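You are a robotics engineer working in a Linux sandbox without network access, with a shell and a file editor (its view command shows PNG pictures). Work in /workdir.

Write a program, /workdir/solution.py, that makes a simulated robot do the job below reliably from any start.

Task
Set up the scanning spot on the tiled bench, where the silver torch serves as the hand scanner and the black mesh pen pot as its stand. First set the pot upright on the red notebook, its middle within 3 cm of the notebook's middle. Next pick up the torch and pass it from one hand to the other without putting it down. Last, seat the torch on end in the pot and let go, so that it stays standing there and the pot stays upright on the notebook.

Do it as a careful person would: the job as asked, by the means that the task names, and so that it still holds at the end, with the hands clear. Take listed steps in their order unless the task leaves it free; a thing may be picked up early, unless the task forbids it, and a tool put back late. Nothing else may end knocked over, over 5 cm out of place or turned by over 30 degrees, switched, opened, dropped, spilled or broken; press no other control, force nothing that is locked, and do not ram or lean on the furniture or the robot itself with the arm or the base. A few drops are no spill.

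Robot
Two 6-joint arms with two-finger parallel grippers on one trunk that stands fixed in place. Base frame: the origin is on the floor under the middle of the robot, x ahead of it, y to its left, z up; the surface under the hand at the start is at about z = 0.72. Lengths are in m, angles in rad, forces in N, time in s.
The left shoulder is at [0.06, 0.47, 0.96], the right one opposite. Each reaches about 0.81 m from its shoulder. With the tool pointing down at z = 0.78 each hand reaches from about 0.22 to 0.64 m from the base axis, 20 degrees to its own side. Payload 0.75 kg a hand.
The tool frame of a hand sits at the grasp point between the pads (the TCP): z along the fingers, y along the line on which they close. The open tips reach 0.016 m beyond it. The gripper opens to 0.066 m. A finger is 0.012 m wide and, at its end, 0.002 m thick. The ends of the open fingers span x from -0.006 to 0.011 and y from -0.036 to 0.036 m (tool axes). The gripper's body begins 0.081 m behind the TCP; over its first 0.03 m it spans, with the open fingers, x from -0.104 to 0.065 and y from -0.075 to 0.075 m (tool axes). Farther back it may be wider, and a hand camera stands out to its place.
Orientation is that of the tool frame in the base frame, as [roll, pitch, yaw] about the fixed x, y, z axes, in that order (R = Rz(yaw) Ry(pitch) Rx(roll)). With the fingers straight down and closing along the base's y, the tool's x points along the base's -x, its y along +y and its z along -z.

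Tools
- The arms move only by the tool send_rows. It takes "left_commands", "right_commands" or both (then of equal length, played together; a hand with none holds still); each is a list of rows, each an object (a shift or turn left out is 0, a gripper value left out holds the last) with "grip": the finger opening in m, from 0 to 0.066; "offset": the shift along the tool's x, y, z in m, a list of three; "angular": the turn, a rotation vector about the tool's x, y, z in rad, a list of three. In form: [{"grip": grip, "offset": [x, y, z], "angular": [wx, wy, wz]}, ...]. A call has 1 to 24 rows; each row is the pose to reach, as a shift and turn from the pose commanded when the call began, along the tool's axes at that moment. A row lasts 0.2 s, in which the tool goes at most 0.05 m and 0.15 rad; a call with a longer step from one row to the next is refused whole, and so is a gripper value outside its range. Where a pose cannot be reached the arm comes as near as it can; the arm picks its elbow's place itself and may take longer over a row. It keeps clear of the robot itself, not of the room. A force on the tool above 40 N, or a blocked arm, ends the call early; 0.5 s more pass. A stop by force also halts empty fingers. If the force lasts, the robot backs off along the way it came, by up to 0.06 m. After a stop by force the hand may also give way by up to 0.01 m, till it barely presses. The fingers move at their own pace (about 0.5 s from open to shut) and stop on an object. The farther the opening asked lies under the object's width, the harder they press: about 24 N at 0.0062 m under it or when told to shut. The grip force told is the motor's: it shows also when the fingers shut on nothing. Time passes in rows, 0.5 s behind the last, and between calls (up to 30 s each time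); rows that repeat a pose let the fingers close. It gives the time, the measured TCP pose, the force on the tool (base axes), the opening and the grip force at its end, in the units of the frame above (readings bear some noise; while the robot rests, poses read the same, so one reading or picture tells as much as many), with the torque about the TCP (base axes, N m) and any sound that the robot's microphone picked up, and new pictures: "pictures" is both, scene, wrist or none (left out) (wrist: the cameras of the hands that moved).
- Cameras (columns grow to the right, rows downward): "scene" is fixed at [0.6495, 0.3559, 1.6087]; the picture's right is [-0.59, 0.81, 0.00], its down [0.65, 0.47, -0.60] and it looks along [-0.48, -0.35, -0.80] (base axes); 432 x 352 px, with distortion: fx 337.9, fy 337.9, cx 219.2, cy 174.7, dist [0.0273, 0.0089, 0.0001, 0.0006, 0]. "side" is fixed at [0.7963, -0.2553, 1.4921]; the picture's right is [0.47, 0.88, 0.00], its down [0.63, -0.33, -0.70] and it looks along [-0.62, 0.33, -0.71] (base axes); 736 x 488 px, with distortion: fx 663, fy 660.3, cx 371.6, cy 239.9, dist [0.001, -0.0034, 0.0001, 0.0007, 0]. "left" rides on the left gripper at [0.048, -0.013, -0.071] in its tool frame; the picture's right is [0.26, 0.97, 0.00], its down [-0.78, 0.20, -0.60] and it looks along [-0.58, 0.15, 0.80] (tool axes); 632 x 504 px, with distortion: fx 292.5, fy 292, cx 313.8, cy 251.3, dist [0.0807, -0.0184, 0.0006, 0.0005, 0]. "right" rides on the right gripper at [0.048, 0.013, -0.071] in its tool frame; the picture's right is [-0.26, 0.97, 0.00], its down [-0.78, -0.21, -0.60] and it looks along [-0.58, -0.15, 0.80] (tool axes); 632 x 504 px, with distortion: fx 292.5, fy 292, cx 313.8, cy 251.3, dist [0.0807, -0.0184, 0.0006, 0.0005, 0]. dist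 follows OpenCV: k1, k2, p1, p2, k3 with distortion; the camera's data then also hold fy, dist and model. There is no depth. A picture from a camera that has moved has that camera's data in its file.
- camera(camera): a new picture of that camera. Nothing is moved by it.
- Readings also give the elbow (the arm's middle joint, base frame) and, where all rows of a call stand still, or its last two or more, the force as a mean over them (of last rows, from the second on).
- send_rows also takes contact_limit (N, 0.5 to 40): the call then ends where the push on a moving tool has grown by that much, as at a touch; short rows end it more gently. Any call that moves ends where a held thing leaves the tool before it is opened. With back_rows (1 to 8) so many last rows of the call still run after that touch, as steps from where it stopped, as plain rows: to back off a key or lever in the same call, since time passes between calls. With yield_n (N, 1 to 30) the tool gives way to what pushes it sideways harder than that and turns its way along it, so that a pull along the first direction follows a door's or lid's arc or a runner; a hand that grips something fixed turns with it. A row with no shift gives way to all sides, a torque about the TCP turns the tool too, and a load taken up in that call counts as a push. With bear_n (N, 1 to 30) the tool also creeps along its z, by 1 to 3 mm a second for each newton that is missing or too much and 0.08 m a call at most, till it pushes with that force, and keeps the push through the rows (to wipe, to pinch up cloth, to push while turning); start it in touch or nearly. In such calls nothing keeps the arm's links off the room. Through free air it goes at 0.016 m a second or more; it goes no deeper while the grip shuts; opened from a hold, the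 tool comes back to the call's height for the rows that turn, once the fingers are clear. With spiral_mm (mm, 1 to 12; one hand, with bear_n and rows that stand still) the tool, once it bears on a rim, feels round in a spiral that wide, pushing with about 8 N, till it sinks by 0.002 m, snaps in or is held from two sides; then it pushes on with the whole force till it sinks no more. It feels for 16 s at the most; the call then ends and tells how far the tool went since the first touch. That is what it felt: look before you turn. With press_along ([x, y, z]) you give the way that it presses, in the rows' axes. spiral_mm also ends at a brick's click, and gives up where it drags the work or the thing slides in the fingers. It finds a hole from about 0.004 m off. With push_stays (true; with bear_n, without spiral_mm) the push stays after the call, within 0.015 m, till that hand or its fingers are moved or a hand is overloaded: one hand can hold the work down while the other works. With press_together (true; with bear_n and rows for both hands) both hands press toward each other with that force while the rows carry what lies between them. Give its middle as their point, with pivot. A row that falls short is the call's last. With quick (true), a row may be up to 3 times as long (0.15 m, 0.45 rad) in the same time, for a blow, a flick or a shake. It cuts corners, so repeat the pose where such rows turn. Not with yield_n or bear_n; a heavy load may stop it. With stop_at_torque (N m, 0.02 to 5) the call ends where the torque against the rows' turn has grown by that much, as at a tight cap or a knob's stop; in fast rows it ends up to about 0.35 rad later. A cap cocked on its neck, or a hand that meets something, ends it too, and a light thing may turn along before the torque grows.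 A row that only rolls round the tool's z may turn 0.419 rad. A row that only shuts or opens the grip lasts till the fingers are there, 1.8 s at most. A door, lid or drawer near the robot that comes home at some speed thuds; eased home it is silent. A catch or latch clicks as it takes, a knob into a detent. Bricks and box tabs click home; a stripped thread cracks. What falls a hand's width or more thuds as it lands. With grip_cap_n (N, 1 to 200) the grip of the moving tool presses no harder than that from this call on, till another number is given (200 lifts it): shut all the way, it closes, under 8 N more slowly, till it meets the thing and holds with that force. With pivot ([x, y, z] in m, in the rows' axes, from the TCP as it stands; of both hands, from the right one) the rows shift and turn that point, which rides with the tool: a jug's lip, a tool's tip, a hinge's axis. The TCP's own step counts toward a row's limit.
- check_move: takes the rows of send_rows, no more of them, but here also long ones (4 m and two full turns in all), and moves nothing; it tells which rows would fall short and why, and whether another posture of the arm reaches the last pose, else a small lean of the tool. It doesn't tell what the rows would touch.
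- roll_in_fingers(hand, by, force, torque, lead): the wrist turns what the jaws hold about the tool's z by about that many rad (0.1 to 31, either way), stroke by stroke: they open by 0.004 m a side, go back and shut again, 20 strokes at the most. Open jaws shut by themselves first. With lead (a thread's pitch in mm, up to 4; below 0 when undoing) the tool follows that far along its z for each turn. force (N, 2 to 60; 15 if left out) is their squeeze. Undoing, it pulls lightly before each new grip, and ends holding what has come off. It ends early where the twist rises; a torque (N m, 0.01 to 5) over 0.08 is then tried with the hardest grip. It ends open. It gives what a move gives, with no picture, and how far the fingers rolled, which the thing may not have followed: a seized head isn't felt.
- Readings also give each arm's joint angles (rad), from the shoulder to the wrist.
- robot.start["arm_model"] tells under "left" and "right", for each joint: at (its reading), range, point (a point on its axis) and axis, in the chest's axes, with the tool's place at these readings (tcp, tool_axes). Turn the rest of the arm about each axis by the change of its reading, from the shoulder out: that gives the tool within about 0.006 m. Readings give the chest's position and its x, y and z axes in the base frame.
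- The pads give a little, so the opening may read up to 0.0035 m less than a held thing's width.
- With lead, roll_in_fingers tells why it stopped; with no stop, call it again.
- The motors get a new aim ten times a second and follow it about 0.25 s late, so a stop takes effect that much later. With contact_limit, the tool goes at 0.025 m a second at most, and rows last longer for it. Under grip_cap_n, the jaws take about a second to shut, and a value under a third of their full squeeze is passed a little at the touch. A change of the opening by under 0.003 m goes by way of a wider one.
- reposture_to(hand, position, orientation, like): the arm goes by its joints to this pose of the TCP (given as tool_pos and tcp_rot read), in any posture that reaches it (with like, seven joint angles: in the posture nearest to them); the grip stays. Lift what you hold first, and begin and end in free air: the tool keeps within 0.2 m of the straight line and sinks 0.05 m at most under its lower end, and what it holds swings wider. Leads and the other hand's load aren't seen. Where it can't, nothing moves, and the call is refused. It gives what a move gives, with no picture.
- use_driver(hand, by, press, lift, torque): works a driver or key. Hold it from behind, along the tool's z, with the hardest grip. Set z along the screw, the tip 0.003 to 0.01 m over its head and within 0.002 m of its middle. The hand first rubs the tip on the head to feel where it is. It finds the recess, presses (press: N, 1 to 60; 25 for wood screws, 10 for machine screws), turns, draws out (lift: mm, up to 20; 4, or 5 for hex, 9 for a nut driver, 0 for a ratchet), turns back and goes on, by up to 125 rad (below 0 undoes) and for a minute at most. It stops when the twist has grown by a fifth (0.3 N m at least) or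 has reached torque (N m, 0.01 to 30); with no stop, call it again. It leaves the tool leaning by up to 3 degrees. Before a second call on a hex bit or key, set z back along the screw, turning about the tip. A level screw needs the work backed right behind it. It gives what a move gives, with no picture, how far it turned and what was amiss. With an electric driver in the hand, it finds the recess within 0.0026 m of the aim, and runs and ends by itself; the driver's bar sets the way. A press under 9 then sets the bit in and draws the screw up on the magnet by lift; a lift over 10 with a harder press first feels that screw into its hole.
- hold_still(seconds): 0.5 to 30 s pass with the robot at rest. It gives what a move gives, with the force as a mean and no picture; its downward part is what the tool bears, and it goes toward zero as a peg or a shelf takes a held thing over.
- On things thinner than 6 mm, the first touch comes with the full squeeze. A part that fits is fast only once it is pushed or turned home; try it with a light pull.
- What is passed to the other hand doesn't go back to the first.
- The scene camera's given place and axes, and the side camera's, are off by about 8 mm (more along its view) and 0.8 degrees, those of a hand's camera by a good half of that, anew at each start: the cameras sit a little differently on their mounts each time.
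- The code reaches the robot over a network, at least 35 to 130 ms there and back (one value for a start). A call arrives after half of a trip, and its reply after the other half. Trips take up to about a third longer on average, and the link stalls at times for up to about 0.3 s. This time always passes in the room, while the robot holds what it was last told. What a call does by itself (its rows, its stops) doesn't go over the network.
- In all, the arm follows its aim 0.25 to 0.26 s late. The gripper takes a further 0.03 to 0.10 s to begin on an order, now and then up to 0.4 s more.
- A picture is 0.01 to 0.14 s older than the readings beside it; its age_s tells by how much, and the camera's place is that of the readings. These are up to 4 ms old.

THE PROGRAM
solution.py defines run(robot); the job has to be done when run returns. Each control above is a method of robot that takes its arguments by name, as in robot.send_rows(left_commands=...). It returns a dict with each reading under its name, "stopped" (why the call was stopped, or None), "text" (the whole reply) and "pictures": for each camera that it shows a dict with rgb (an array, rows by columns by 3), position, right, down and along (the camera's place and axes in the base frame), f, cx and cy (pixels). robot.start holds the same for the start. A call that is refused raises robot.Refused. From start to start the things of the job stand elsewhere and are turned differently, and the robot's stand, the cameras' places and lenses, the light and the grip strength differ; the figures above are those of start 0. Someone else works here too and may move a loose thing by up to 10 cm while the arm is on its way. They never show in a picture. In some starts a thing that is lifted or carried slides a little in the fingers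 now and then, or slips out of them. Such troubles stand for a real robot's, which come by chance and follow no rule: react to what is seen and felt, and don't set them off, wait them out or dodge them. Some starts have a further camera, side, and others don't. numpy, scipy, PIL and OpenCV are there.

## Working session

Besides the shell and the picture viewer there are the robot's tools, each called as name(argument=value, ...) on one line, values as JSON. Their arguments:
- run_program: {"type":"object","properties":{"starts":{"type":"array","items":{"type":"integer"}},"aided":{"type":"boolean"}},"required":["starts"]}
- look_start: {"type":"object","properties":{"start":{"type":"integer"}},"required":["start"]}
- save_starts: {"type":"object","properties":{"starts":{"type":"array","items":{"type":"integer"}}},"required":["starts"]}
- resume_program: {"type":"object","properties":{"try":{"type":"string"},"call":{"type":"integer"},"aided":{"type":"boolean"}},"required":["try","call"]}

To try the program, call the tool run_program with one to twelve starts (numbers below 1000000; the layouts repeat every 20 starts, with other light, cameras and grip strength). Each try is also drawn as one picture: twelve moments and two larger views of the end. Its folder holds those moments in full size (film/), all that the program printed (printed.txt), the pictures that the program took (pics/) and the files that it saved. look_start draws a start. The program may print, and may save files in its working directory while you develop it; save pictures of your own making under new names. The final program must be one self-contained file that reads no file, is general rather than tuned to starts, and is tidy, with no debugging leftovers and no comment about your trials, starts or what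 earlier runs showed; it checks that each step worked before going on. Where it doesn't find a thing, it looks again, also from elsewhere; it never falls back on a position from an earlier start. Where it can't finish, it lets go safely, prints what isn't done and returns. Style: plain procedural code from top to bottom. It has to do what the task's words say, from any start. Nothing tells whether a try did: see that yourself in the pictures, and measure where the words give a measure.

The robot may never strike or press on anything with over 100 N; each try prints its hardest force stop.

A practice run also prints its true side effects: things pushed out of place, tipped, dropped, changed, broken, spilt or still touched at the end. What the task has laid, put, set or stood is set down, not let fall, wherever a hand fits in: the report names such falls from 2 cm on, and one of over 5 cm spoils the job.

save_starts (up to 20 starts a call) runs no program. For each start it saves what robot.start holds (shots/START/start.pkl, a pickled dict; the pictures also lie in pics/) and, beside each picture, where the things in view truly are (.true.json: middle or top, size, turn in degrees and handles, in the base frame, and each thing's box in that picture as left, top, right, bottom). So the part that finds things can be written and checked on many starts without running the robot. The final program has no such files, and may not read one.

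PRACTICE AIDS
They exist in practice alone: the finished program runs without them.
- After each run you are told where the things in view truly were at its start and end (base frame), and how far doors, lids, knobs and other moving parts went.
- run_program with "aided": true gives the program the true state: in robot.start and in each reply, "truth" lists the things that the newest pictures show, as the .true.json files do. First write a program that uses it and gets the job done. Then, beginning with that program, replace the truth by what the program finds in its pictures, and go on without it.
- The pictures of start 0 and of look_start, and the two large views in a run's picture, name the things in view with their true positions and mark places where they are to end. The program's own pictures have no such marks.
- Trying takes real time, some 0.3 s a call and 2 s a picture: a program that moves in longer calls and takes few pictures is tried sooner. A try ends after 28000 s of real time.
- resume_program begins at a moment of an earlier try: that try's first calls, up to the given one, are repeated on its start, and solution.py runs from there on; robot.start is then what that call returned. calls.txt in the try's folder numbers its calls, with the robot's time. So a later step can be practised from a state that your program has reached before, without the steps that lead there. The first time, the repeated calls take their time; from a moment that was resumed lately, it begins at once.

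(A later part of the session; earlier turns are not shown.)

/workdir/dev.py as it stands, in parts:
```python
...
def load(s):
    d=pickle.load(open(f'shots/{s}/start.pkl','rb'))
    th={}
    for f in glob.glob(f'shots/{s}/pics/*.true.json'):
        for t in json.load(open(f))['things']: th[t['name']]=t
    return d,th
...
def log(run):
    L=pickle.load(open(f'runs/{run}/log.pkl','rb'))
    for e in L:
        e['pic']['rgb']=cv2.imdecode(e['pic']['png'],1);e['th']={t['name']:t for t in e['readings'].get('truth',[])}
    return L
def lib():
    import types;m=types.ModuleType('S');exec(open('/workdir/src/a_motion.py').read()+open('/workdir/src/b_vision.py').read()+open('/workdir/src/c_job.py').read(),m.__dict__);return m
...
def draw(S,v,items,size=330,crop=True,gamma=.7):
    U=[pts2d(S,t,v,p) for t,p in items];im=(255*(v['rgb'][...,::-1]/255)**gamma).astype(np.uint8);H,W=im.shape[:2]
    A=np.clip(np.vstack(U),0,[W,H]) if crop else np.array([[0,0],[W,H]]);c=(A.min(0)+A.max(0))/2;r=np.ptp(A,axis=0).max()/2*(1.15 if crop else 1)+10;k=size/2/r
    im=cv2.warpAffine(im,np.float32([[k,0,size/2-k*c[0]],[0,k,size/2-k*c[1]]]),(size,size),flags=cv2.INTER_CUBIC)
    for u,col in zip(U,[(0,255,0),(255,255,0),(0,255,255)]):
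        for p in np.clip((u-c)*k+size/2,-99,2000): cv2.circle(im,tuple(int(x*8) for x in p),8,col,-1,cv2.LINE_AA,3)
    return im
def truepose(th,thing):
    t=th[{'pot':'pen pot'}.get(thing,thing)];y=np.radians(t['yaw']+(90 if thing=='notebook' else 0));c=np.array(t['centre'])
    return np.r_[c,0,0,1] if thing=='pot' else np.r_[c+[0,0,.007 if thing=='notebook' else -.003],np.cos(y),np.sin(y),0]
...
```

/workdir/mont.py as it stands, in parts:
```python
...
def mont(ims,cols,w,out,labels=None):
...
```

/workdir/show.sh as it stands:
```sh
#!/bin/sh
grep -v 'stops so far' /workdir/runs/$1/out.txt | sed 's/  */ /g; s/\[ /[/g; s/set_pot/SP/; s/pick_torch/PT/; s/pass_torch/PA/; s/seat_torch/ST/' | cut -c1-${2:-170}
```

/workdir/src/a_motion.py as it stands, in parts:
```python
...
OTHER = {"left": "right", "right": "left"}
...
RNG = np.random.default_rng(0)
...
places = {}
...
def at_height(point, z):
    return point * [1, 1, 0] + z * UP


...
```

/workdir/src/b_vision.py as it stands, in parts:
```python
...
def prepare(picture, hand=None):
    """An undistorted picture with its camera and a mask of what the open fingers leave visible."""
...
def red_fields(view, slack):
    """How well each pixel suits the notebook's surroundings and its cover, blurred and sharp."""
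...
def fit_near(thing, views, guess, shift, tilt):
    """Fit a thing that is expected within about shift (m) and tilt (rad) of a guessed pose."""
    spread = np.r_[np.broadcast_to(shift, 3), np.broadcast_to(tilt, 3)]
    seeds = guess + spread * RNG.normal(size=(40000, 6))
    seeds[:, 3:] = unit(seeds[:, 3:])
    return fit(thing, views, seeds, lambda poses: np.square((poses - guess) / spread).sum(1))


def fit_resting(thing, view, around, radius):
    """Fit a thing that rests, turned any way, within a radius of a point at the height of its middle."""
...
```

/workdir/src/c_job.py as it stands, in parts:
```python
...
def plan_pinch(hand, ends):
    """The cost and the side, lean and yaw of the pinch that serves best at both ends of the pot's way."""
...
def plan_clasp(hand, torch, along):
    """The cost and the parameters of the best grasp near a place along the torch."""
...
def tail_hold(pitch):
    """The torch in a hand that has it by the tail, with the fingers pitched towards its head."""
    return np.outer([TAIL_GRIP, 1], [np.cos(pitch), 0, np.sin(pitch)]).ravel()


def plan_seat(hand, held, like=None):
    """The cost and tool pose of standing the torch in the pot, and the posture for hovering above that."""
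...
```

run_program(starts=[30,31,33,34,36,37], aided=true)

```text
start 30: the program ran to its end; ended at 139 s after 93 calls; force stops 0; side effects: none; picture: runs/010_start30/film.png
truly, at the start (base frame, m): pen pot middle [0.327, -0.155, 0.769], turned -128.0 degrees; notebook middle [0.338, 0.033, 0.726], turned 107.0 degrees; torch middle [0.342, 0.35, 0.742], turned -100.0 degrees; low wooden cupboard middle [1.047, -0.862, 0.95], turned -90.0 degrees; marker pen middle [0.33, 0.461, 0.729], turned 0.0 degrees; striped cushion middle [0.68, -0.007, 0.75]
truly, at the end (base frame, m): pen pot middle [0.331, 0.035, 0.782], turned -123.0 degrees; notebook middle [0.338, 0.033, 0.726], turned 107.0 degrees; torch middle [0.326, 0.04, 0.819], turned -84.0 degrees; low wooden cupboard middle [1.047, -0.862, 0.95], turned -90.0 degrees; marker pen middle [0.33, 0.461, 0.729], turned 0.0 degrees; first lid wing of the open box middle [0.373, 0.643, 0.819], turned to 6.0 degrees (shut 90.0, open 0.0); tuck flap of the open box middle [0.383, 0.73, 0.884], turned to 4.0 degrees (shut 90.0, open 0.0)
truly, parts that move: first lid wing of the open box turns from 90 (shut) to 0 (open) degrees: 6 at the start, 6 to 6 on the way, 6 at the end; tuck flap of the open box turns from 90 (shut) to 0 (open) degrees: 4 at the start, 4 to 4 on the way, 4 at the end; first side wall of the open box turns from 90 (shut) to 0 (open) degrees: 90 at the start, 90 to 90 on the way, 90 at the end; lid of the open box turns from 90 (shut) to -10 (open) degrees: -8 at the start, -8 to -8 on the way, -8 at the end; rim fold of the open box turns from 90 (shut) to 0 (open) degrees: 90 at the start, 90 to 90 on the way, 90 at the end; locking flap of the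 open box turns from 90 (shut) to 0 (open) degrees: 90 at the start, 90 to 90 on the way, 90 at the end; back wall of the open box turns from 90 (shut) to 0 (open) degrees: 90 at the start, 90 to 90 on the way, 90 at the end; first back ear of the open box turns from 90 (shut) to 0 (open) degrees: 90 at the start, 90 to 90 on the way, 90 at the end
Done.

start 31: the program ran to its end; ended at 148 s after 101 calls; force stops 0; side effects: none; picture: runs/010_start31/film.png
truly, at the start (base frame, m): pen pot middle [0.308, -0.214, 0.769], turned 74.0 degrees; notebook middle [0.386, 0.016, 0.726], turned -127.0 degrees; torch middle [0.528, 0.151, 0.742], turned -154.0 degrees; low wooden cupboard middle [0.202, -1.208, 0.95], turned -135.0 degrees; striped cushion middle [0.547, -0.344, 0.75]; first side wall of the second blank middle [0.649, -0.558, 0.727], turned to -0.0 degrees (shut 90.0, open 0.0); first front ear of the second blank middle [0.597, -0.605, 0.727], turned to 0.0 degrees (shut 90.0, open 0.0); first back ear of the second blank middle [0.7, -0.511, 0.727], turned to -0.0 degrees (shut 90.0, open 0.0); first back ear of the third blank middle [0.704, -0.51, 0.726], turned to -0.0 degrees (shut 90.0, open 0.0)
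truly, at the end (base frame, m): pen pot middle [0.386, 0.027, 0.782], turned 85.0 degrees; notebook middle [0.386, 0.016, 0.726], turned -127.0 degrees; torch middle [0.38, 0.029, 0.819], turned -47.0 degrees; low wooden cupboard middle [0.202, -1.208, 0.95], turned -135.0 degrees; striped cushion middle [0.547, -0.344, 0.75]; marker pen middle [0.624, 0.228, 0.729], turned -45.0 degrees
truly, parts that move: first side wall of the second blank turns from 90 (shut) to 0 (open) degrees: -0 at the start, -0 to -0 on the way, -0 at the end; first front ear of the second blank turns from 90 (shut) to 0 (open) degrees: 0 at the start, 0 to 0 on the way, 0 at the end; first back ear of the second blank turns from 90 (shut) to 0 (open) degrees: -0 at the start, -0 to -0 on the way, -0 at the end; first back ear of the third blank turns from 90 (shut) to 0 (open) degrees: -0 at the start, -0 to -0 on the way, -0 at the end; first lid wing of the open box turns from 90 (shut) to 0 (open) degrees: 6 at the start, 6 to 6 on the way, 6 at the end; first side wall of the open box turns from 90 (shut) to 0 (open) degrees: 90 at the start, 90 to 90 on the way, 90 at the end; first front ear of the open box turns from 90 (shut) to 0 (open) degrees: 90 at the start, 90 to 90 on the way, 90 at the end; rim fold of the open box turns from 90 (shut) to 0 (open) degrees: 90 at the start, 90 to 90 on the way, 90 at the end
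Not done: setting the pot on the notebook.

start 33: the program ran to its end; ended at 169 s after 117 calls; force stops 0; side effects: none; picture: runs/010_start33/film.png
truly, at the start (base frame, m): pen pot middle [0.351, -0.161, 0.769], turned -127.0 degrees; notebook middle [0.467, -0.035, 0.726], turned 42.0 degrees; torch middle [0.583, 0.065, 0.742], turned 147.0 degrees; low wooden cupboard middle [0.237, -1.244, 0.95], turned -135.0 degrees
truly, at the end (base frame, m): pen pot middle [0.467, -0.024, 0.782], turned -116.0 degrees; notebook middle [0.468, -0.035, 0.726], turned 42.0 degrees; torch middle [0.468, -0.024, 0.819], turned -43.0 degrees; low wooden cupboard middle [0.237, -1.244, 0.95], turned -135.0 degrees; striped cushion middle [0.582, -0.38, 0.75]
truly, parts that move: first lid wing of the open box turns from 90 (shut) to 0 (open) degrees: 6 at the start, 6 to 6 on the way, 6 at the end; first side wall of the open box turns from 90 (shut) to 0 (open) degrees: 90 at the start, 90 to 90 on the way, 90 at the end; tuck flap of the open box turns from 90 (shut) to 0 (open) degrees: 4 at the start, 4 to 4 on the way, 4 at the end; first back ear of the open box turns from 90 (shut) to 0 (open) degrees: 90 at the start, 90 to 90 on the way, 90 at the end; lid of the open box turns from 90 (shut) to -10 (open) degrees: -8 at the start, -8 to -8 on the way, -8 at the end; rim fold of the open box turns from 90 (shut) to 0 (open) degrees: 90 at the start, 90 to 90 on the way, 90 at the end; locking flap of the open box turns from 90 (shut) to 0 (open) degrees: 90 at the start, 90 to 90 on the way, 90 at the end; front wall of the open box turns from 90 (shut) to 0 (open) degrees: 90 at the start, 90 to 90 on the way, 90 at the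 end
Done.

start 34: the program ran to its end; ended at 197 s after 137 calls; force stops 2, the hardest at 40 N; side effects: none; picture: runs/010_start34/film.png
truly, at the start (base frame, m): pen pot middle [0.327, -0.144, 0.769], turned -146.0 degrees; notebook middle [0.483, 0.097, 0.726], turned 116.0 degrees; torch middle [0.631, 0.243, 0.742], turned 101.0 degrees; low wooden cupboard middle [0.237, -1.173, 0.95], turned -135.0 degrees
truly, at the end (base frame, m): pen pot middle [0.487, 0.107, 0.782], turned -144.0 degrees; notebook middle [0.483, 0.097, 0.726], turned 116.0 degrees; torch middle [0.487, 0.106, 0.819], turned -76.0 degrees; low wooden cupboard middle [0.237, -1.173, 0.95], turned -135.0 degrees; striped cushion middle [0.582, -0.309, 0.75]; marker pen middle [0.677, 0.356, 0.729], turned -45.0 degrees
truly, parts that move: first lid wing of the open box turns from 90 (shut) to 0 (open) degrees: 6 at the start, 6 to 6 on the way, 6 at the end; first side wall of the open box turns from 90 (shut) to 0 (open) degrees: 90 at the start, 90 to 90 on the way, 90 at the end; first front ear of the open box turns from 90 (shut) to 0 (open) degrees: 90 at the start, 90 to 90 on the way, 90 at the end; lid of the open box turns from 90 (shut) to -10 (open) degrees: -8 at the start, -8 to -8 on the way, -8 at the end; rim fold of the open box turns from 90 (shut) to 0 (open) degrees: 90 at the start, 90 to 90 on the way, 90 at the end; front wall of the open box turns from 90 (shut) to 0 (open) degrees: 90 at the start, 90 to 90 on the way, 90 at the end; back wall of the open box turns from 90 (shut) to 0 (open) degrees: 90 at the start, 90 to 90 on the way, 90 at the end; tuck flap of the open box turns from 90 (shut) to 0 (open) degrees: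 4 at the start, 4 to 4 on the way, 4 at the end
Trying again: the pot is not where it was.
  81.5 STOP stopped (right hand): the force on the tool passed its limit at 40 N (the readings are from after the sto
  82.9 STOP stopped (right hand): the force on the tool passed its limit at 40 N (the readings are from after the sto
Trying again: the torch is not to be seen in the hand that offers it.
Done.

start 36: the program ran to its end; ended at 153 s after 99 calls; force stops 0; side effects: none; picture: runs/010_start36/film.png
truly, at the start (base frame, m): pen pot middle [0.351, -0.195, 0.769], turned 52.0 degrees; notebook middle [0.375, 0.107, 0.726], turned 86.0 degrees; torch middle [0.488, 0.318, 0.742], turned -90.0 degrees; low wooden cupboard middle [1.097, -0.912, 0.95], turned -90.0 degrees; marker pen middle [0.38, 0.419, 0.729], turned 0.0 degrees
truly, at the end (base frame, m): pen pot middle [0.364, 0.116, 0.782], turned 88.0 degrees; notebook middle [0.375, 0.107, 0.726], turned 86.0 degrees; torch middle [0.361, 0.12, 0.819], turned -67.0 degrees; low wooden cupboard middle [1.097, -0.912, 0.95], turned -90.0 degrees; first lid wing of the open box middle [0.423, 0.593, 0.819], turned to 6.0 degrees (shut 90.0, open 0.0); marker pen middle [0.38, 0.419, 0.729], turned 0.0 degrees; tuck flap of the open box middle [0.433, 0.68, 0.884], turned to 4.0 degrees (shut 90.0, open 0.0); lid of the open box middle [0.425, 0.68, 0.823], turned to -8.0 degrees (shut 90.0, open -10.0); first side wall of the open box middle [0.365, 0.608, 0.748], turned to 90.0 degrees (shut 90.0, open 0.0)
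truly, parts that move: first lid wing of the open box turns from 90 (shut) to 0 (open) degrees: 6 at the start, 6 to 6 on the way, 6 at the end; tuck flap of the open box turns from 90 (shut) to 0 (open) degrees: 4 at the start, 4 to 4 on the way, 4 at the end; lid of the open box turns from 90 (shut) to -10 (open) degrees: -8 at the start, -8 to -8 on the way, -8 at the end; first side wall of the open box turns from 90 (shut) to 0 (open) degrees: 90 at the start, 90 to 90 on the way, 90 at the end; rim fold of the open box turns from 90 (shut) to 0 (open) degrees: 90 at the start, 90 to 90 on the way, 90 at the end; back wall of the open box turns from 90 (shut) to 0 (open) degrees: 90 at the start, 90 to 90 on the way, 90 at the end; locking flap of the open box turns from 90 (shut) to 0 (open) degrees: 90 at the start, 90 to 90 on the way, 90 at the end; front wall of the open box turns from 90 (shut) to 0 (open) degrees: 90 at the start, 90 to 90 on the way, 90 at the end
Done.

start 37: the program ran to its end; ended at 178 s after 109 calls; force stops 0; side effects: none; picture: runs/010_start37/film.png
truly, at the start (base frame, m): pen pot middle [0.326, -0.168, 0.769], turned -113.0 degrees; notebook middle [0.349, 0.132, 0.726], turned -82.0 degrees; torch middle [0.299, 0.383, 0.742], turned -110.0 degrees; low wooden cupboard middle [1.047, -0.712, 0.95], turned -90.0 degrees
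truly, at the end (base frame, m): pen pot middle [0.336, 0.148, 0.782], turned -57.0 degrees; notebook middle [0.349, 0.132, 0.726], turned -82.0 degrees; torch middle [0.331, 0.154, 0.819], turned -61.0 degrees; low wooden cupboard middle [1.047, -0.712, 0.95], turned -90.0 degrees; marker pen middle [0.33, 0.493, 0.729], turned 0.0 degrees
truly, parts that move: first lid wing of the open box turns from 90 (shut) to 0 (open) degrees: 6 at the start, 6 to 6 on the way, 6 at the end; first side wall of the open box turns from 90 (shut) to 0 (open) degrees: 90 at the start, 90 to 90 on the way, 90 at the end
Done.
```

```bash
cd /workdir && ./show.sh 010_start31 150 | tail -24; echo ======; ./show.sh 010_start34 170 | awk '/^ ?7[0-9]\./,/^ ?9[0-9]\./' | head -50
```

```text
 119.5 ST>travel repo l [326 141 993] g65.8 F[10 -10 1] p[386 26 782]t0 t[372 30 948]t96 
 121.1 ST>travel repo l [266 83 950] g65.8 F[1 0 4] p[386 26 782]t0 t[372 30 947]t96 
 FIT #20 left ST>look_by_pot pot 0.51 [383 16 790] [-0.06 0.02 1. ] err [-3 -10 8]
 FIT #20 left ST>look_by_pot torch 0.44 [369 26 952] [0.04 -0.04 -1. ] err [-3 -4 5]
 PLAN seat 0.07 [0.96 0.35 1.87 -0.07 -0.48 0.12] held [0.055 0.01 0.003 0.984 -0.058 0.169]
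 124.5 ST>settle rows r [392 23 988] g25.6 F[-5 -8 3] p[386 26 782]t0 t[381 29 928]t93 
 125.4 ST>settle rows r [394 23 988] g25.6 F[-8 -9 2] p[386 26 782]t0 t[382 28 928]t93 
 FIT #21 left ST>look_by_pot pot 0.53 [382 16 792] [-0.06 0.03 1. ] err [-4 -10 10]
 128.0 ST rows r [397 24 953] g25.6 F[2 2 4] p[386 26 782]t0 t[385 31 894]t92 
 130.6 ST rows r [394 22 884] g25.6 F[-2 -3 4] p[386 26 782]t0 t[380 28 824]t93 
 132.7 ST>touch_down rows r [394 23 879] g25.5 F[-6 -9 7] p[386 26 782]t0 t[381 28 819]t93 
 134.9 ST>touch_down rows r [394 23 879] g25.5 F[-4 -6 6] p[386 27 782]t0 t[381 29 819]t93 
 136.2 ST rows r [394 23 876] g65.3 F[-5 -5 6] p[386 27 782]t0 t[380 29 819]t93 
 137.8 ST>withdraw rows r [354 -39 883] g65.3 F[6 10 -10] p[386 27 782]t0 t[380 29 819]t93 
 141.4 ST>park>travel repo r [406 -343 1089] g65.3 F[1 2 -8] p[386 27 782]t0 t[380 29 819]t93 
 142.9 torch_stands>look_at>travel repo l [290 84 980] g65.8 F[-6 14 -5] p[386 27 782]t0 t[380 29 819]t93 
 FIT #22 left torch_stands>look_at pot 0.45 [390 22 790] [-0.05 0.02 1. ] err [4 -5 8]
 FIT #22 left torch_stands>look_at torch 0.55 [386 21 826] [0.1 -0.02 -0.99] err [6 -8 7]
 145.5 pot_offset>look_at>travel repo l [300 158 990] g65.8 F[9 -13 4] p[386 27 782]t0 t[380 29 819]t93 
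 FIT #23 left pot_offset>look_at notebook 0.62 [352 47 734] [0.79 -0.61 -0.02] err [-34 31 8]
 FIT #23 left pot_offset>look_at pot 0.48 [390 31 785] [-0.05 0. 1. ] err [4 4 3]
 PLAN pot_offset [0.042 -0.018 -0. ]
 147.9 park>travel repo l [403 342 1092] g65.8 F[-5 1 -9] p[386 27 782]t0 t[380 29 819]t93 
Not done: setting the pot on the notebook.
======
 70.0 SP>carry_pot>touch_down rows r [453 138 820] g6.4 F[5 6 8] p[482 111 784]t3 t[631 243 742]t0 
 72.1 SP>carry_pot>touch_down rows r [453 138 820] g6.4 F[3 4 8] p[482 111 784]t3 t[631 243 742]t0 
 73.1 SP>carry_pot>pot_offset>look_at>travel repo l [374 225 989] g66.1 F[12 -10 2] p[482 111 784]t4 t[631 243 742]t0 
 FIT #16 left SP>carry_pot>pot_offset>look_at notebook 0.77 [476 85 744] [0.89 0.46 0.01] err [-7 -12 18]
 FIT #16 left SP>carry_pot>pot_offset>look_at pot 0.37 [478 98 795] [-0.06 0.03 1. ] err [-4 -13 11]
 PLAN pot_offset [0.006 0.011 -0. ]
 75.5 SP>carry_pot rows r [452 138 818] g50.1 F[-7 -8 7] p[486 110 782]t0 t[631 243 742]t0 
 77.3 SP>carry_pot rows r [450 134 892] g50.3 F[-1 -2 -4] p[487 107 782]t0 t[631 243 742]t0 
 78.6 SP>carry_pot rows r [450 133 901] g65.7 F[-4 -6 -1] p[487 107 782]t0 t[631 243 742]t0 
 81.5 SP>park>travel repo r [521 156 1136] g65.7 F[0 10 10] p[487 107 782]t0 t[631 243 742]t0 STOP stopped (right hand): the force on the tool passed its limit at 40 N (t
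 82.9 SP>pot_offset>look_at>travel repo l [368 230 986] g66.1 F[-7 4 -4] p[487 107 782]t0 t[631 243 742]t0 STOP stopped (right hand): the force on the tool passed its lim
 FIT #17 left SP>pot_offset>look_at notebook 0.74 [476 86 745] [0.89 0.46 0. ] err [-7 -11 19]
 FIT #17 left SP>pot_offset>look_at pot 0.47 [483 94 795] [-0.02 0.08 1. ] err [-4 -13 13]
 PLAN pot_offset [0.008 0.004 -0. ]
 FIT #18 scene PT>find torch 0.50 [635 243 734] [-0.23 0.97 0.05] err [4 0 -8]
 FIT #19 side PT>find torch 0.65 [626 238 731] [-0.18 0.98 0.09] err [-5 -5 -11]
 94.5 PT>find>park>travel repo r [407 -342 1093] g65.7 F[10 6 1] p[487 107 782]t0 t[631 243 742]t0 
```

```bash
cd /workdir && ./show.sh 010_start34 150 | grep -A45 'PT>grip'; cat dev.py; cat mont.py
```

```text
 110.1 PT>grip rows l [635 251 751] g27.9 F[16 -6 1] p[487 107 782]t0 t[634 244 742]t3 
 112.8 PT rows l [615 262 909] g27.9 F[-1 0 -10] p[487 107 782]t0 t[617 258 898]t5 
refused 1.1271576042295015
 115.2 PA>travel repo l [632 174 908] g27.9 F[23 -11 -6] p[487 107 782]t0 t[634 166 896]t18 
 116.6 PA>travel repo l [603 82 976] g27.9 F[21 -12 -7] p[487 107 782]t0 t[605 67 965]t46 
refused 1.1423152084590034
 118.0 PA>travel repo l [524 8 941] g27.9 F[2 -3 4] p[487 107 782]t0 t[523 -11 931]t63 
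refused 0.5873152084590033
 119.1 PA>travel repo l [469 -18 930] g27.9 F[3 -4 5] p[487 107 782]t0 t[465 -37 920]t73 
 120.2 PA>travel repo l [404 -31 930] g27.9 F[3 -3 5] p[487 107 782]t0 t[397 -51 921]t84 
 123.3 PA>travel repo r [332 -137 1015] g65.7 F[9 11 -3] p[487 107 782]t0 t[397 -50 920]t84 
 124.2 PA>settle rows r [332 -134 1021] g65.7 F[1 -1 -10] p[487 107 782]t0 t[397 -50 919]t84 
 125.2 PA>settle rows r [333 -130 1028] g65.7 F[-3 -1 -5] p[487 107 782]t0 t[396 -50 919]t84 
 FIT #23 right PA torch 0.30 [417 -36 952] [0.11 0.12 -0.99] err [21 14 33]
 127.5 PA>settle rows r [374 -87 1031] g65.7 F[-8 -11 -1] p[487 107 782]t0 t[396 -50 918]t83 
 128.4 PA>settle rows r [375 -85 1022] g65.7 F[-1 -4 4] p[487 107 782]t0 t[396 -50 918]t83 
 FIT #24 right PA torch 0.31 [417 -33 940] [0.14 0.1 -0.99] err [21 17 22]
 130.3 PA>settle rows r [384 -68 996] g65.7 F[-7 -12 3] p[487 107 782]t0 t[396 -50 918]t83 
 131.2 PA>settle rows r [384 -66 998] g65.7 F[-4 -8 -4] p[487 107 782]t0 t[396 -50 917]t83 
 FIT #25 right PA torch 0.27 [411 -26 936] [0.13 0.09 -0.99] err [15 24 19]
Trying again: the torch is not to be seen in the hand that offers it.
 133.5 withdraw rows r [339 -120 1026] g65.7 F[10 12 -5] p[487 107 782]t0 t[396 -50 917]t83 
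 135.9 settle rows l [403 -31 980] g27.9 F[8 -12 -14] p[487 107 782]t0 t[397 -50 970]t82 
 137.2 settle rows l [402 -30 1004] g27.9 F[5 -6 -12] p[487 107 782]t0 t[397 -50 994]t83 
 140.6 PA>park>travel repo r [401 -344 1099] g65.7 F[-13 -4 -10] p[487 107 782]t0 t[396 -50 995]t83 
 141.9 PA>travel repo l [400 -30 925] g27.9 F[-9 9 6] p[487 107 782]t0 t[394 -49 916]t83 
 142.9 PA>settle rows l [405 -32 934] g27.9 F[-8 8 5] p[487 107 782]t0 t[398 -51 925]t84 
 145.9 PA>travel repo r [333 -137 1014] g65.7 F[11 10 -4] p[487 107 782]t0 t[399 -51 926]t85 
 146.9 PA>settle rows r [332 -134 1021] g65.7 F[-2 0 -8] p[487 107 782]t0 t[399 -51 926]t85 
 147.8 PA>settle rows r [335 -129 1032] g65.7 F[-3 -6 -4] p[487 107 782]t0 t[399 -51 926]t85 
 148.8 PA>settle rows r [336 -129 1032] g65.7 F[-5 -3 1] p[487 107 782]t0 t[399 -52 926]t85 
 FIT #26 right PA torch 0.32 [410 -47 953] [0.16 0.11 -0.98] err [11 5 27]
 150.9 PA>settle rows r [363 -100 1015] g65.7 F[-6 -11 2] p[487 107 782]t0 t[399 -52 926]t85 
 151.8 PA>settle rows r [364 -95 1020] g65.7 F[-6 -11 1] p[487 107 782]t0 t[400 -52 926]t85 
 FIT #27 right PA torch 0.31 [405 -41 936] [0.15 0.12 -0.98] err [5 11 10]
 153.8 PA>settle rows r [372 -77 994] g65.7 F[-8 -10 5] p[487 107 782]t0 t[400 -52 926]t85 
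 FIT #28 right PA torch 0.37 [389 -35 928] [0.12 0.2 -0.97] err [-11 17 2]
 156.1 PA>settle rows r [386 -42 979] g65.7 F[-6 -11 5] p[487 107 782]t0 t[400 -52 926]t85 
 157.5 PA>grip rows r [387 -42 979] g25.7 F[-6 -11 2] p[487 107 782]t0 t[400 -52 926]t85 
 158.8 PA rows l [406 -32 936] g65.8 F[-5 6 3] p[487 107 782]t0 t[400 -51 925]t85 
 160.4 PA>withdraw rows l [368 28 916] g65.8 F[6 -10 -13] p[487 107 782]t0 t[400 -51 925]t85 
 PLAN seat 1.28 [1.03 0.8 0.9 -0.81 0.47 0.92] held [0.047 0. 0.022 0.906 0. 0.423]
 163.8 ST>travel repo l [433 237 941] g65.8 F[-1 -2 -10] p[487 107 782]t0 t[399 -51 925]t85 
 165.6 ST>travel repo r [394 91 1089] g24.9 F[-6 -20 -4] p[487 107 782]t0 t[395 87 1037]t82 
 167.0 ST>travel repo r [485 116 1016] g24.5 F[-13 -26 -5] p[487 107 782]t0 t[465 107 953]t93 
 168.0 ST>settle rows r [488 119 1012] g24.5 F[1 5 4] p[487 107 782]t0 t[477 110 951]t91 
import pickle,json,glob,numpy as np,cv2
from mont import mont
def load(s):
    d=pickle.load(open(f'shots/{s}/start.pkl','rb'))
    th={}
    for f in glob.glob(f'shots/{s}/pics/*.true.json'):
        for t in json.load(open(f))['things']: th[t['name']]=t
    return d,th
def proj(p,X):
    R=np.array([p['right'],p['down'],p['along']]);c=(np.asarray(X)-p['position'])@R.T
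    x=c[...,0]/c[...,2];y=c[...,1]/c[...,2];r2=x*x+y*y;k1,k2,p1,p2,k3=p['dist'];g=1+k1*r2+k2*r2*r2
    return np.stack([p['f']*(x*g+2*p1*x*y+p2*(r2+2*x*x))+p['cx'],p['fy']*(y*g+p1*(r2+2*y*y)+2*p2*x*y)+p['cy']],-1)
def poly(im,uv,col,k=1,closed=True):
    uv=np.clip(uv,-3000,3000)
    cv2.polylines(im,[np.int32(((uv+.5)*k-.5)*16)],closed,col,1,cv2.LINE_AA,4)
def truth_overlay(p,th,k=1):
    im=cv2.resize(p['rgb'][...,::-1].copy(),None,fx=k,fy=k,interpolation=cv2.INTER_CUBIC)
    a=np.linspace(0,2*np.pi,60);c=np.array(th['pen pot']['centre'])
    for dz in(-.049,.049): poly(im,proj(p,c+np.stack([.04*np.cos(a),.04*np.sin(a),0*a+dz],1)),(0,255,0),k)
    for n,dz in(('notebook',.0065),('torch',0)):
        t=th[n];y=np.radians(t['yaw']);u=np.array([np.cos(y),np.sin(y),0]);v=np.array([-u[1],u[0],0])
        poly(im,proj(p,np.array([np.array(t['centre'])+[0,0,dz]+i*u*t['size'][0]/2+j*v*t['size'][1]/2 for i,j in((1,1),(1,-1),(-1,-1),(-1,1))])),(0,255,0),k)
    return im
def log(run):
    L=pickle.load(open(f'runs/{run}/log.pkl','rb'))
    for e in L:
        e['pic']['rgb']=cv2.imdecode(e['pic']['png'],1);e['th']={t['name']:t for t in e['readings'].get('truth',[])}
    return L
def lib():
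    import types;m=types.ModuleType('S');exec(open('/workdir/src/a_motion.py').read()+open('/workdir/src/b_vision.py').read()+open('/workdir/src/c_job.py').read(),m.__dict__);return m
def pts2d(S,thing,v,pose):
    m=((pose[:3]-v['place'])@v['axes'].T)[None];a=(pose[3:]@v['axes'].T)[None]
    if thing=='notebook':
        P=m+S.BOOK_PROBES[:40,:2]*[1.04,1.03]@np.stack([S.unit(np.cross(a[0],v['axes'][:,2])),a[0]])
    else: P=S.outline(thing,m,a)[0][0]
    return (P@v['matrix'].T)[:,:2]/np.maximum(P[:,2:],1e-3)
def draw(S,v,items,size=330,crop=True,gamma=.7):
    U=[pts2d(S,t,v,p) for t,p in items];im=(255*(v['rgb'][...,::-1]/255)**gamma).astype(np.uint8);H,W=im.shape[:2]
    A=np.clip(np.vstack(U),0,[W,H]) if crop else np.array([[0,0],[W,H]]);c=(A.min(0)+A.max(0))/2;r=np.ptp(A,axis=0).max()/2*(1.15 if crop else 1)+10;k=size/2/r
    im=cv2.warpAffine(im,np.float32([[k,0,size/2-k*c[0]],[0,k,size/2-k*c[1]]]),(size,size),flags=cv2.INTER_CUBIC)
    for u,col in zip(U,[(0,255,0),(255,255,0),(0,255,255)]):
        for p in np.clip((u-c)*k+size/2,-99,2000): cv2.circle(im,tuple(int(x*8) for x in p),8,col,-1,cv2.LINE_AA,3)
    return im
def truepose(th,thing):
    t=th[{'pot':'pen pot'}.get(thing,thing)];y=np.radians(t['yaw']+(90 if thing=='notebook' else 0));c=np.array(t['centre'])
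    return np.r_[c,0,0,1] if thing=='pot' else np.r_[c+[0,0,.007 if thing=='notebook' else -.003],np.cos(y),np.sin(y),0]
np.set_printoptions(suppress=True,linewidth=200)
import sys,cv2,numpy as np
def mont(ims,cols,w,out,labels=None):
    hh=max(int(im.shape[0]*w/im.shape[1]) for im in ims)
    T=[]
    for i,im in enumerate(ims):
        im=cv2.resize(im,(w,int(im.shape[0]*w/im.shape[1])),interpolation=cv2.INTER_AREA if w<im.shape[1] else cv2.INTER_CUBIC)
        t=np.zeros((hh,w,3),np.uint8);t[:im.shape[0]]=im
        if labels: cv2.putText(t,str(labels[i]),(5,18),0,0.55,(0,255,255),2)
        T.append(t)
    while len(T)%cols: T.append(np.zeros_like(T[0]))
    cv2.imwrite(out,np.vstack([np.hstack(T[i:i+cols]) for i in range(0,len(T),cols)]))
if __name__=='__main__':
    out,cols,w=sys.argv[1],int(sys.argv[2]),int(sys.argv[3])
    fs=sys.argv[4:]
    mont([cv2.imread(f) for f in fs],cols,w,out,['/'.join(f.split('/')[-3:]).replace('/pics','')[-34:] for f in fs])
```

```bash
cd /workdir && cat > vf.py <<'E'
import sys;from dev import *
S=lib();ims=[];lab=[]
for a in sys.argv[1:]:
    run,idx=a.split(':');L=log(run)
    for i in idx.split(','):
        e=L[int(i)];v=S.prepare(e['pic'],e['cam'] if e['cam'] in S.SIDE else None)
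        if e['fits']: v['place'],v['axes']=e['fits'][-1][3:5]
        ims.append(draw(S,v,[(f[0],f[1]) for f in e['fits']],480,False)[40:440]);lab.append(f"{run[-7:]} {i} "+' '.join(f'{f[2]:.2f}' for f in e['fits']))
mont(ims,min(3,len(ims)),480,'v/a.png',lab)
E
python vf.py 010_start31:23 010_start34:17,23,24,25,28; grep -B1 -A1 STOP runs/010_start34/out.txt | cut -c1-600; sed -n 55,66p runs/010_start34/calls.txt | cut -c1-300
```

```text
  78.6 set_pot>carry_pot                          rows r [450 133 901] g65.7 F[-4 -6 -1] p[487 107 782]t0 t[631 243 742]t0 
  81.5 set_pot>park>travel                        repo r [ 521  156 1136] g65.7 F[ 0 10 10] p[487 107 782]t0 t[631 243 742]t0 STOP stopped (right hand): the force on the tool passed its limit at 40 N (the readings are from after the stop); the commanded pose is now the measured one
  82.9 set_pot>pot_offset>look_at>travel          repo l [368 230 986] g66.1 F[-7  4 -4] p[487 107 782]t0 t[631 243 742]t0 STOP stopped (right hand): the force on the tool passed its limit at 40 N (the readings are from after the stop); the commanded pose is now the measured one
   FIT #17 left set_pot>pot_offset>look_at notebook 0.74 [476  86 745] [0.89 0.46 0.  ] err [ -7 -11  19]
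55 77.3 s send_rows
56 78.6 s send_rows
57 81.5 s reposture_to
58 82.9 s reposture_to
59 82.9 s camera
60 84.4 s camera
61 87.0 s camera
62 94.5 s reposture_to
63 96.4 s reposture_to
64 96.5 s camera
65 99.0 s reposture_to
66 100.2 s send_rows
```

View /workdir/v/a.png

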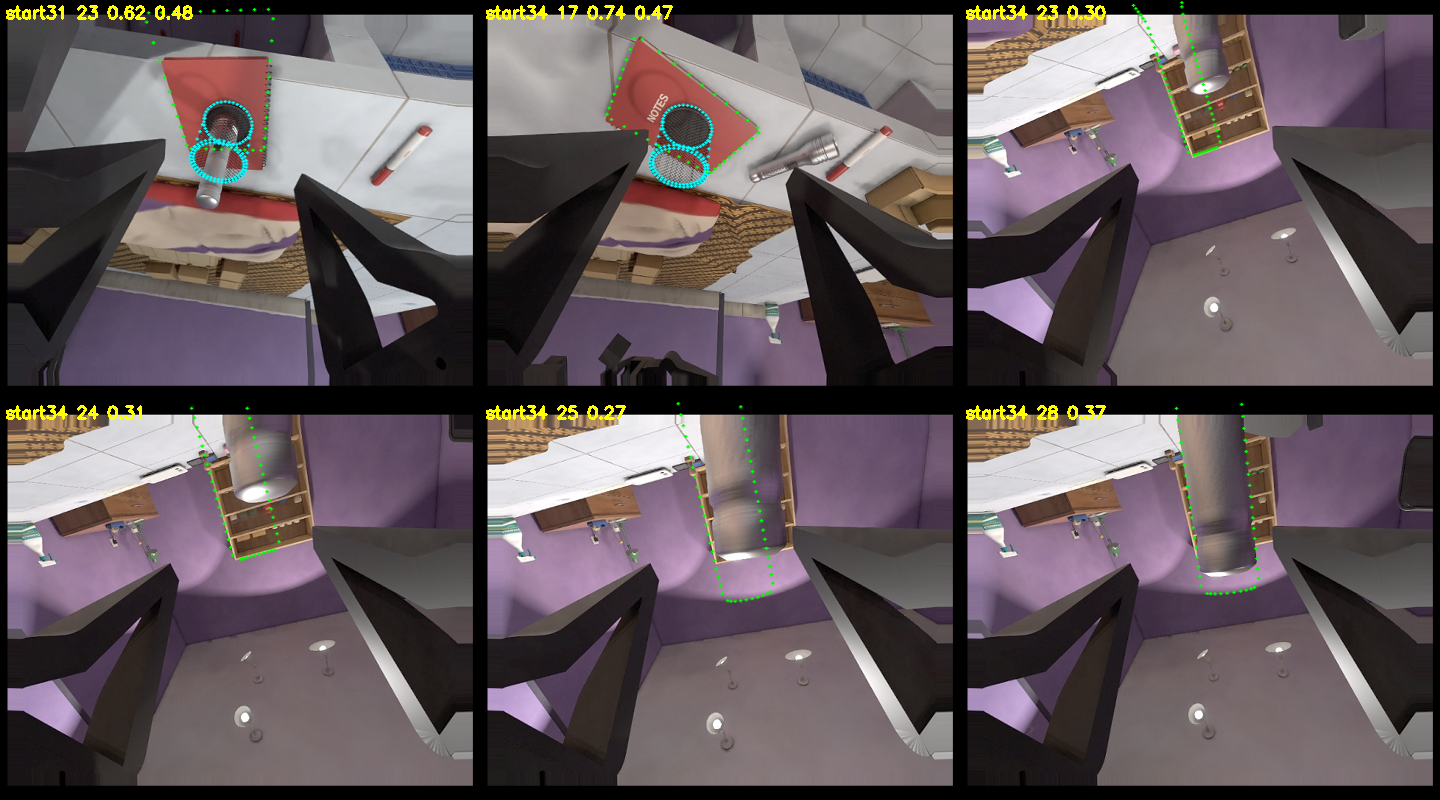

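```bash
cd /workdir && ./show.sh 010_start37 130 | grep -v 'FIT #[0-9]* s' | sed -n 8,52p; cat > t12.py <<'E'
from dev import *
S=lib();L=log('010_start31');e=L[23];v=S.prepare(e['pic'],e['cam']);v['place'],v['axes']=e['fits'][-1][3:5]
t=truepose(e['th'],'notebook');print(t)
print(S.fit_near('notebook',[v],t,0.01,0.05))
for i in range(4): print(S.fit_resting('notebook',v,np.array([.386,.027,.733])+S.RNG.normal(size=3)*[.005,.005,0],0.16))
f=S.red_fields(v,5)[1,1].reshape(v['visible'].shape);cv2.imwrite('v/a.png',np.hstack([cv2.cvtColor(np.uint8((f+1)*127),8),np.uint8(v['rgb'][...,::-1])])[:330])
E
python t12.py
```

```text
 FIT #5 right SP>find>look_at pot 0.63 [327 -162 775] [-0.03 -0.02 1. ] err [1 6 6]
 PLAN plan_pinch [5.162, 'left', [1.0, 0.698, 0.349]]
 PLAN plan_pinch [4.389, 'right', [1.0, 0.698, 0.349]]
 15.5 SP>carry_pot>line_up>travel repo r [278 -187 916] g66.1 F[1 1 2] p[326 -168 769]t0 t[299 383 742]t0 
 16.7 SP>carry_pot>line_up>settle rows r [274 -189 881] g66.1 F[2 1 5] p[326 -168 769]t0 t[299 383 742]t0 
 FIT #6 right SP>carry_pot>line_up pot 0.44 [315 -162 769] [-0.02 -0.02 1. ] err [-11 6 0]
 18.9 SP>carry_pot>line_up>settle rows r [269 -182 856] g66.1 F[2 1 4] p[326 -168 769]t0 t[299 383 742]t0 
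 FIT #7 right SP>carry_pot>line_up pot 0.39 [317 -160 770] [-0.04 -0.03 1. ] err [-9 8 1]
 21.3 SP>carry_pot>settle rows r [279 -144 854] g66.1 F[-6 -10 3] p[326 -168 769]t0 t[299 383 742]t0 
 22.3 SP>carry_pot>settle rows r [283 -139 858] g66.1 F[-8 -8 5] p[326 -168 769]t0 t[299 383 742]t0 
 24.2 SP>carry_pot rows r [286 -136 817] g66.1 F[-2 1 5] p[326 -168 769]t0 t[299 383 742]t0 
 25.2 SP>carry_pot>settle rows r [284 -138 810] g66.1 F[1 3 6] p[326 -168 769]t0 t[299 383 742]t0 
 26.9 SP>carry_pot>grip rows r [284 -138 810] g6.7 F[1 4 3] p[323 -163 770]t2 t[299 383 742]t0 
 28.7 SP>carry_pot>settle rows r [277 -146 837] g3.4 F[3 1 -8] p[323 -163 800]t9 t[299 383 742]t0 
 29.9 SP>carry_pot>settle rows r [282 -141 852] g3.4 F[2 -1 -8] p[329 -157 816]t11 t[299 383 742]t0 
 34.0 SP>carry_pot>settle rows r [317 160 867] g2.7 F[-11 -26 0] p[366 168 832]t19 t[299 383 742]t0 
 35.0 SP>carry_pot>settle rows r [314 161 857] g2.5 F[0 -2 2] p[362 169 820]t18 t[299 383 742]t0 
 36.1 SP>carry_pot>settle rows r [311 158 849] g2.5 F[4 6 4] p[360 166 812]t18 t[299 383 742]t0 
 37.5 SP>carry_pot rows r [312 159 833] g2.5 F[0 0 4] p[360 166 796]t18 t[299 383 742]t0 
 39.7 SP>carry_pot>touch_down rows r [312 161 828] g2.5 F[0 1 7] p[361 168 792]t19 t[299 383 742]t0 
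 42.0 SP>carry_pot>touch_down rows r [312 161 828] g2.5 F[-2 -3 8] p[361 168 792]t19 t[299 383 742]t0 
 43.8 SP>carry_pot>pot_offset>look_at>travel repo l [256 273 996] g66.2 F[8 -7 3] p[360 169 792]t19 t[299 383 742]t0 
 FIT #8 left SP>carry_pot>pot_offset>look_at notebook 0.82 [346 147 727] [-0.99 -0.16 -0. ] err [-3 15 1]
 FIT #8 left SP>carry_pot>pot_offset>look_at pot 0.21 [361 193 791] [-0.07 -0.01 1. ] err [1 24 -1]
 46.6 SP>carry_pot>pot_offset>look_at>travel repo l [208 216 1000] g66.2 F[-2 11 -6] p[360 169 792]t19 t[299 383 742]t0 
 FIT #9 left SP>carry_pot>pot_offset>look_at notebook 0.80 [352 149 732] [0.99 0.17 0.03] err [3 17 6]
 FIT #9 left SP>carry_pot>pot_offset>look_at pot 0.23 [378 199 783] [-0.06 -0.02 1. ] err [18 30 -9]
 50.3 SP>carry_pot>pot_offset>look_at>travel repo l [322 298 1001] g66.2 F[-10 2 -4] p[360 169 792]t19 t[299 383 742]t0 
 FIT #10 left SP>carry_pot>pot_offset>look_at notebook 0.82 [341 142 729] [-0.99 -0.15 0.01] err [-8 10 3]
 FIT #10 left SP>carry_pot>pot_offset>look_at pot 0.31 [354 188 793] [-0.01 0.02 1. ] err [-6 19 1]
 PLAN pot_offset [0.017 0.035 -0. ]
 53.3 SP>carry_pot>park>travel repo l [400 344 1100] g66.2 F[-13 3 -10] p[361 169 792]t19 t[299 383 742]t0 
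 54.5 SP>carry_pot>settle rows r [310 155 828] g2.7 F[-2 -3 -5] p[358 161 791]t16 t[299 383 742]t0 
 55.8 SP>carry_pot>settle rows r [310 157 843] g2.8 F[0 -2 -10] p[357 164 806]t16 t[299 383 742]t0 
 56.8 SP>carry_pot>settle rows r [312 161 861] g2.8 F[6 12 -8] p[360 169 824]t18 t[299 383 742]t0 
 58.1 SP>carry_pot>settle rows r [295 128 863] g2.8 F[11 23 -7] p[343 136 826]t19 t[299 383 742]t0 
 59.1 SP>carry_pot>settle rows r [295 127 862] g2.8 F[9 20 -7] p[344 135 825]t19 t[299 383 742]t0 
 60.8 SP>carry_pot rows r [297 128 862] g2.8 F[0 0 2] p[346 136 826]t20 t[299 383 742]t0 
 63.0 SP>carry_pot>touch_down rows r [298 129 842] g2.8 F[0 3 4] p[347 136 805]t20 t[299 383 742]t0 
 65.3 SP>carry_pot>touch_down rows r [298 130 828] g2.8 F[-2 -2 9] p[348 138 792]t20 t[299 383 742]t0 
 67.5 SP>carry_pot>touch_down rows r [298 130 828] g2.8 F[0 0 8] p[348 138 792]t21 t[299 383 742]t0 
 69.4 SP>carry_pot>pot_offset>look_at>travel repo l [251 248 996] g66.2 F[9 -8 4] p[348 139 792]t21 t[299 383 742]t0 
 FIT #11 left SP>carry_pot>pot_offset>look_at notebook 0.86 [347 148 728] [-0.99 -0.15 0.01] err [-2 16 2]
 FIT #11 left SP>carry_pot>pot_offset>look_at pot 0.24 [347 162 791] [-0.05 -0.03 1. ] err [-1 23 -1]
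 72.2 SP>carry_pot>pot_offset>look_at>travel repo l [201 194 1000] g66.2 F[-2 11 -5] p[348 139 792]t21 t[299 383 742]t0 
[ 0.386       0.016       0.733       0.79863551 -0.60181502  0.        ]
(array([ 0.3907498 ,  0.01869771,  0.7350283 ,  0.80068941, -0.59805404,  0.03504043]), np.float64(0.8141053318977356))
(array([ 0.33512293,  0.06057861,  0.7335794 ,  0.79950944, -0.60006276,  0.02663347]), np.float64(0.587309718132019))
(array([ 0.33435744,  0.06119732,  0.7328979 ,  0.79854854, -0.60123876,  0.02884769]), np.float64(0.5889949202537537))
(array([ 0.33494024,  0.06019864,  0.73135621,  0.798837  , -0.60083329,  0.02930545]), np.float64(0.5872777104377747))
(array([ 0.3910342 ,  0.01849766,  0.73455454, -0.80050048,  0.59820879, -0.03667732]), np.float64(0.8143967986106873))
```

View /workdir/v/a.png

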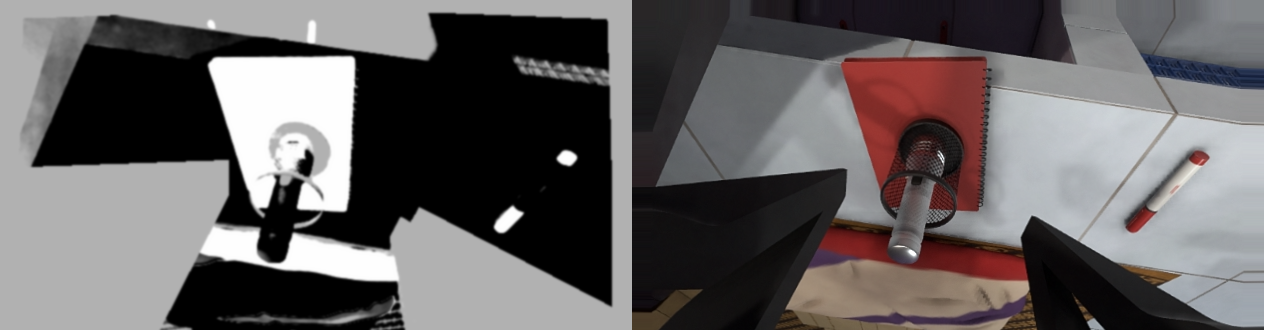

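```bash
cd /workdir && ls shots | tr '\n' ' '; cat > t13.py <<'E'
from dev import *
S=lib()
for s in range(20):
    d,th=load(s);pot=truepose(th,'pot');b=truepose(th,'notebook');t=truepose(th,'torch');goal=np.r_[b[:2],.782,0,0,1]
    c=sorted(S.plan_pinch(h,(pot,goal)) for h in S.SIDE)
    S.places['pot']=S.at_height(b[:3],S.BOOK_Z)
    k=min(S.plan_clasp(h,t,.009) for h in S.SIDE)
    oth={n[:7]:np.round(v['centre'][:2],2).tolist() for n,v in th.items() if n in('striped cushion','marker pen','lid of the open box')}
    print(s,'side' in d['pictures'],'p',pot[:2].round(2),'b',b[:2].round(2),'t',t[:2].round(2),c[0][1][0],round(c[0][0],1),int(np.degrees(c[0][2][1])),round(c[1][0],1),k[1][0],round(k[0],1),'seat',round(min(S.plan_seat(S.OTHER[k[1]],S.tail_hold(p))[0] for p in np.radians(np.arange(5,46,5))),1),oth)
E
python t13.py
```

```text
0 1 10 11 12 13 14 15 16 17 18 19 2 3 4 5 6 7 8 9 0 True p [ 0.29 -0.21] b [0.36 0.09] t [0.4 0.3] r 1.3 20 13.6 l 0.1 seat 0.1 {}
1 True p [ 0.4 -0.2] b [0.3  0.03] t [0.3  0.34] r 0.0 0 67.4 l 0.0 seat 0.1 {'marker ': [0.33, 0.44]}
2 True p [ 0.36 -0.16] b [0.4  0.08] t [0.41 0.25] r 1.7 25 6.9 l 0.0 seat 0.1 {'marker ': [0.43, 0.42]}
3 True p [ 0.32 -0.21] b [0.45 0.01] t [0.56 0.15] r 0.7 14 23.6 l 0.4 seat 0.1 {'striped': [0.55, -0.34], 'marker ': [0.61, 0.21]}
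4 True p [ 0.34 -0.02] b [0.28 0.19] t [0.32 0.49] l 0.0 0 6.6 l 0.0 seat 0.2 {'marker ': [0.28, 0.59], 'striped': [0.63, 0.09]}
5 True p [ 0.33 -0.2 ] b [0.43 0.01] t [0.63 0.21] r 0.3 10 19.5 l 1.2 seat 0.1 {'striped': [0.58, -0.31]}
6 True p [ 0.33 -0.08] b [0.54 0.15] t [0.72 0.23] l 0.5 10 148.7 l 17.2 seat 21.6 {'striped': [0.58, -0.31]}
7 True p [ 0.42 -0.12] b [0.47 0.06] t [0.44 0.24] r 3.4 35 6.7 l 0.1 seat 0.1 {}
8 True p [ 0.49 -0.25] b [0.41 0.08] t [0.49 0.29] r 1.7 25 874.6 l 0.0 seat 0.1 {'marker ': [0.43, 0.38]}
9 True p [0.32 0.05] b [0.33 0.24] t [0.34 0.44] l 0.0 0 82.5 l 0.0 seat 7.7 {'marker ': [0.33, 0.55]}
10 True p [ 0.33 -0.16] b [0.34 0.03] t [0.34 0.35] r 0.1 5 4.7 l 0.1 seat 0.1 {}
11 True p [ 0.31 -0.21] b [0.39 0.02] t [0.53 0.15] r 0.1 5 21.0 l 0.3 seat 0.1 {'striped': [0.55, -0.34], 'marker ': [0.62, 0.23]}
12 True p [ 0.32 -0.15] b [0.42 0.11] t [0.43 0.29] l 3.9 35 4.3 l 0.1 seat 0.1 {'marker ': [0.38, 0.38]}
13 True p [ 0.35 -0.16] b [ 0.47 -0.04] t [0.58 0.06] r 0.2 5 6.2 l 3.4 seat 0.1 {}
14 True p [ 0.33 -0.14] b [0.48 0.1 ] t [0.63 0.24] l 3.4 35 7.5 l 2.1 seat 0.4 {'striped': [0.58, -0.31]}
15 True p [ 0.32 -0.29] b [ 0.49 -0.  ] t [0.71 0.16] r 1.4 20 339.6 l 15.8 seat 0.1 {}
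16 True p [ 0.35 -0.2 ] b [0.38 0.11] t [0.49 0.32] r 2.7 29 19.0 l 0.1 seat 0.1 {}
17 True p [ 0.33 -0.17] b [0.35 0.13] t [0.3  0.38] r 3.5 35 5.9 l 0.2 seat 0.1 {'striped': [0.68, 0.14], 'marker ': [0.33, 0.49]}
18 True p [ 0.23 -0.31] b [ 0.42 -0.02] t [0.55 0.07] r 0.5 0 291.8 l 0.9 seat 0.1 {'striped': [0.62, -0.34], 'marker ': [0.63, 0.17]}
19 True p [ 0.32 -0.17] b [ 0.4  -0.03] t [0.52 0.14] r 0.0 0 5.5 l 0.7 seat 0.1 {'striped': [0.55, -0.34], 'marker ': [0.6, 0.2]}
```

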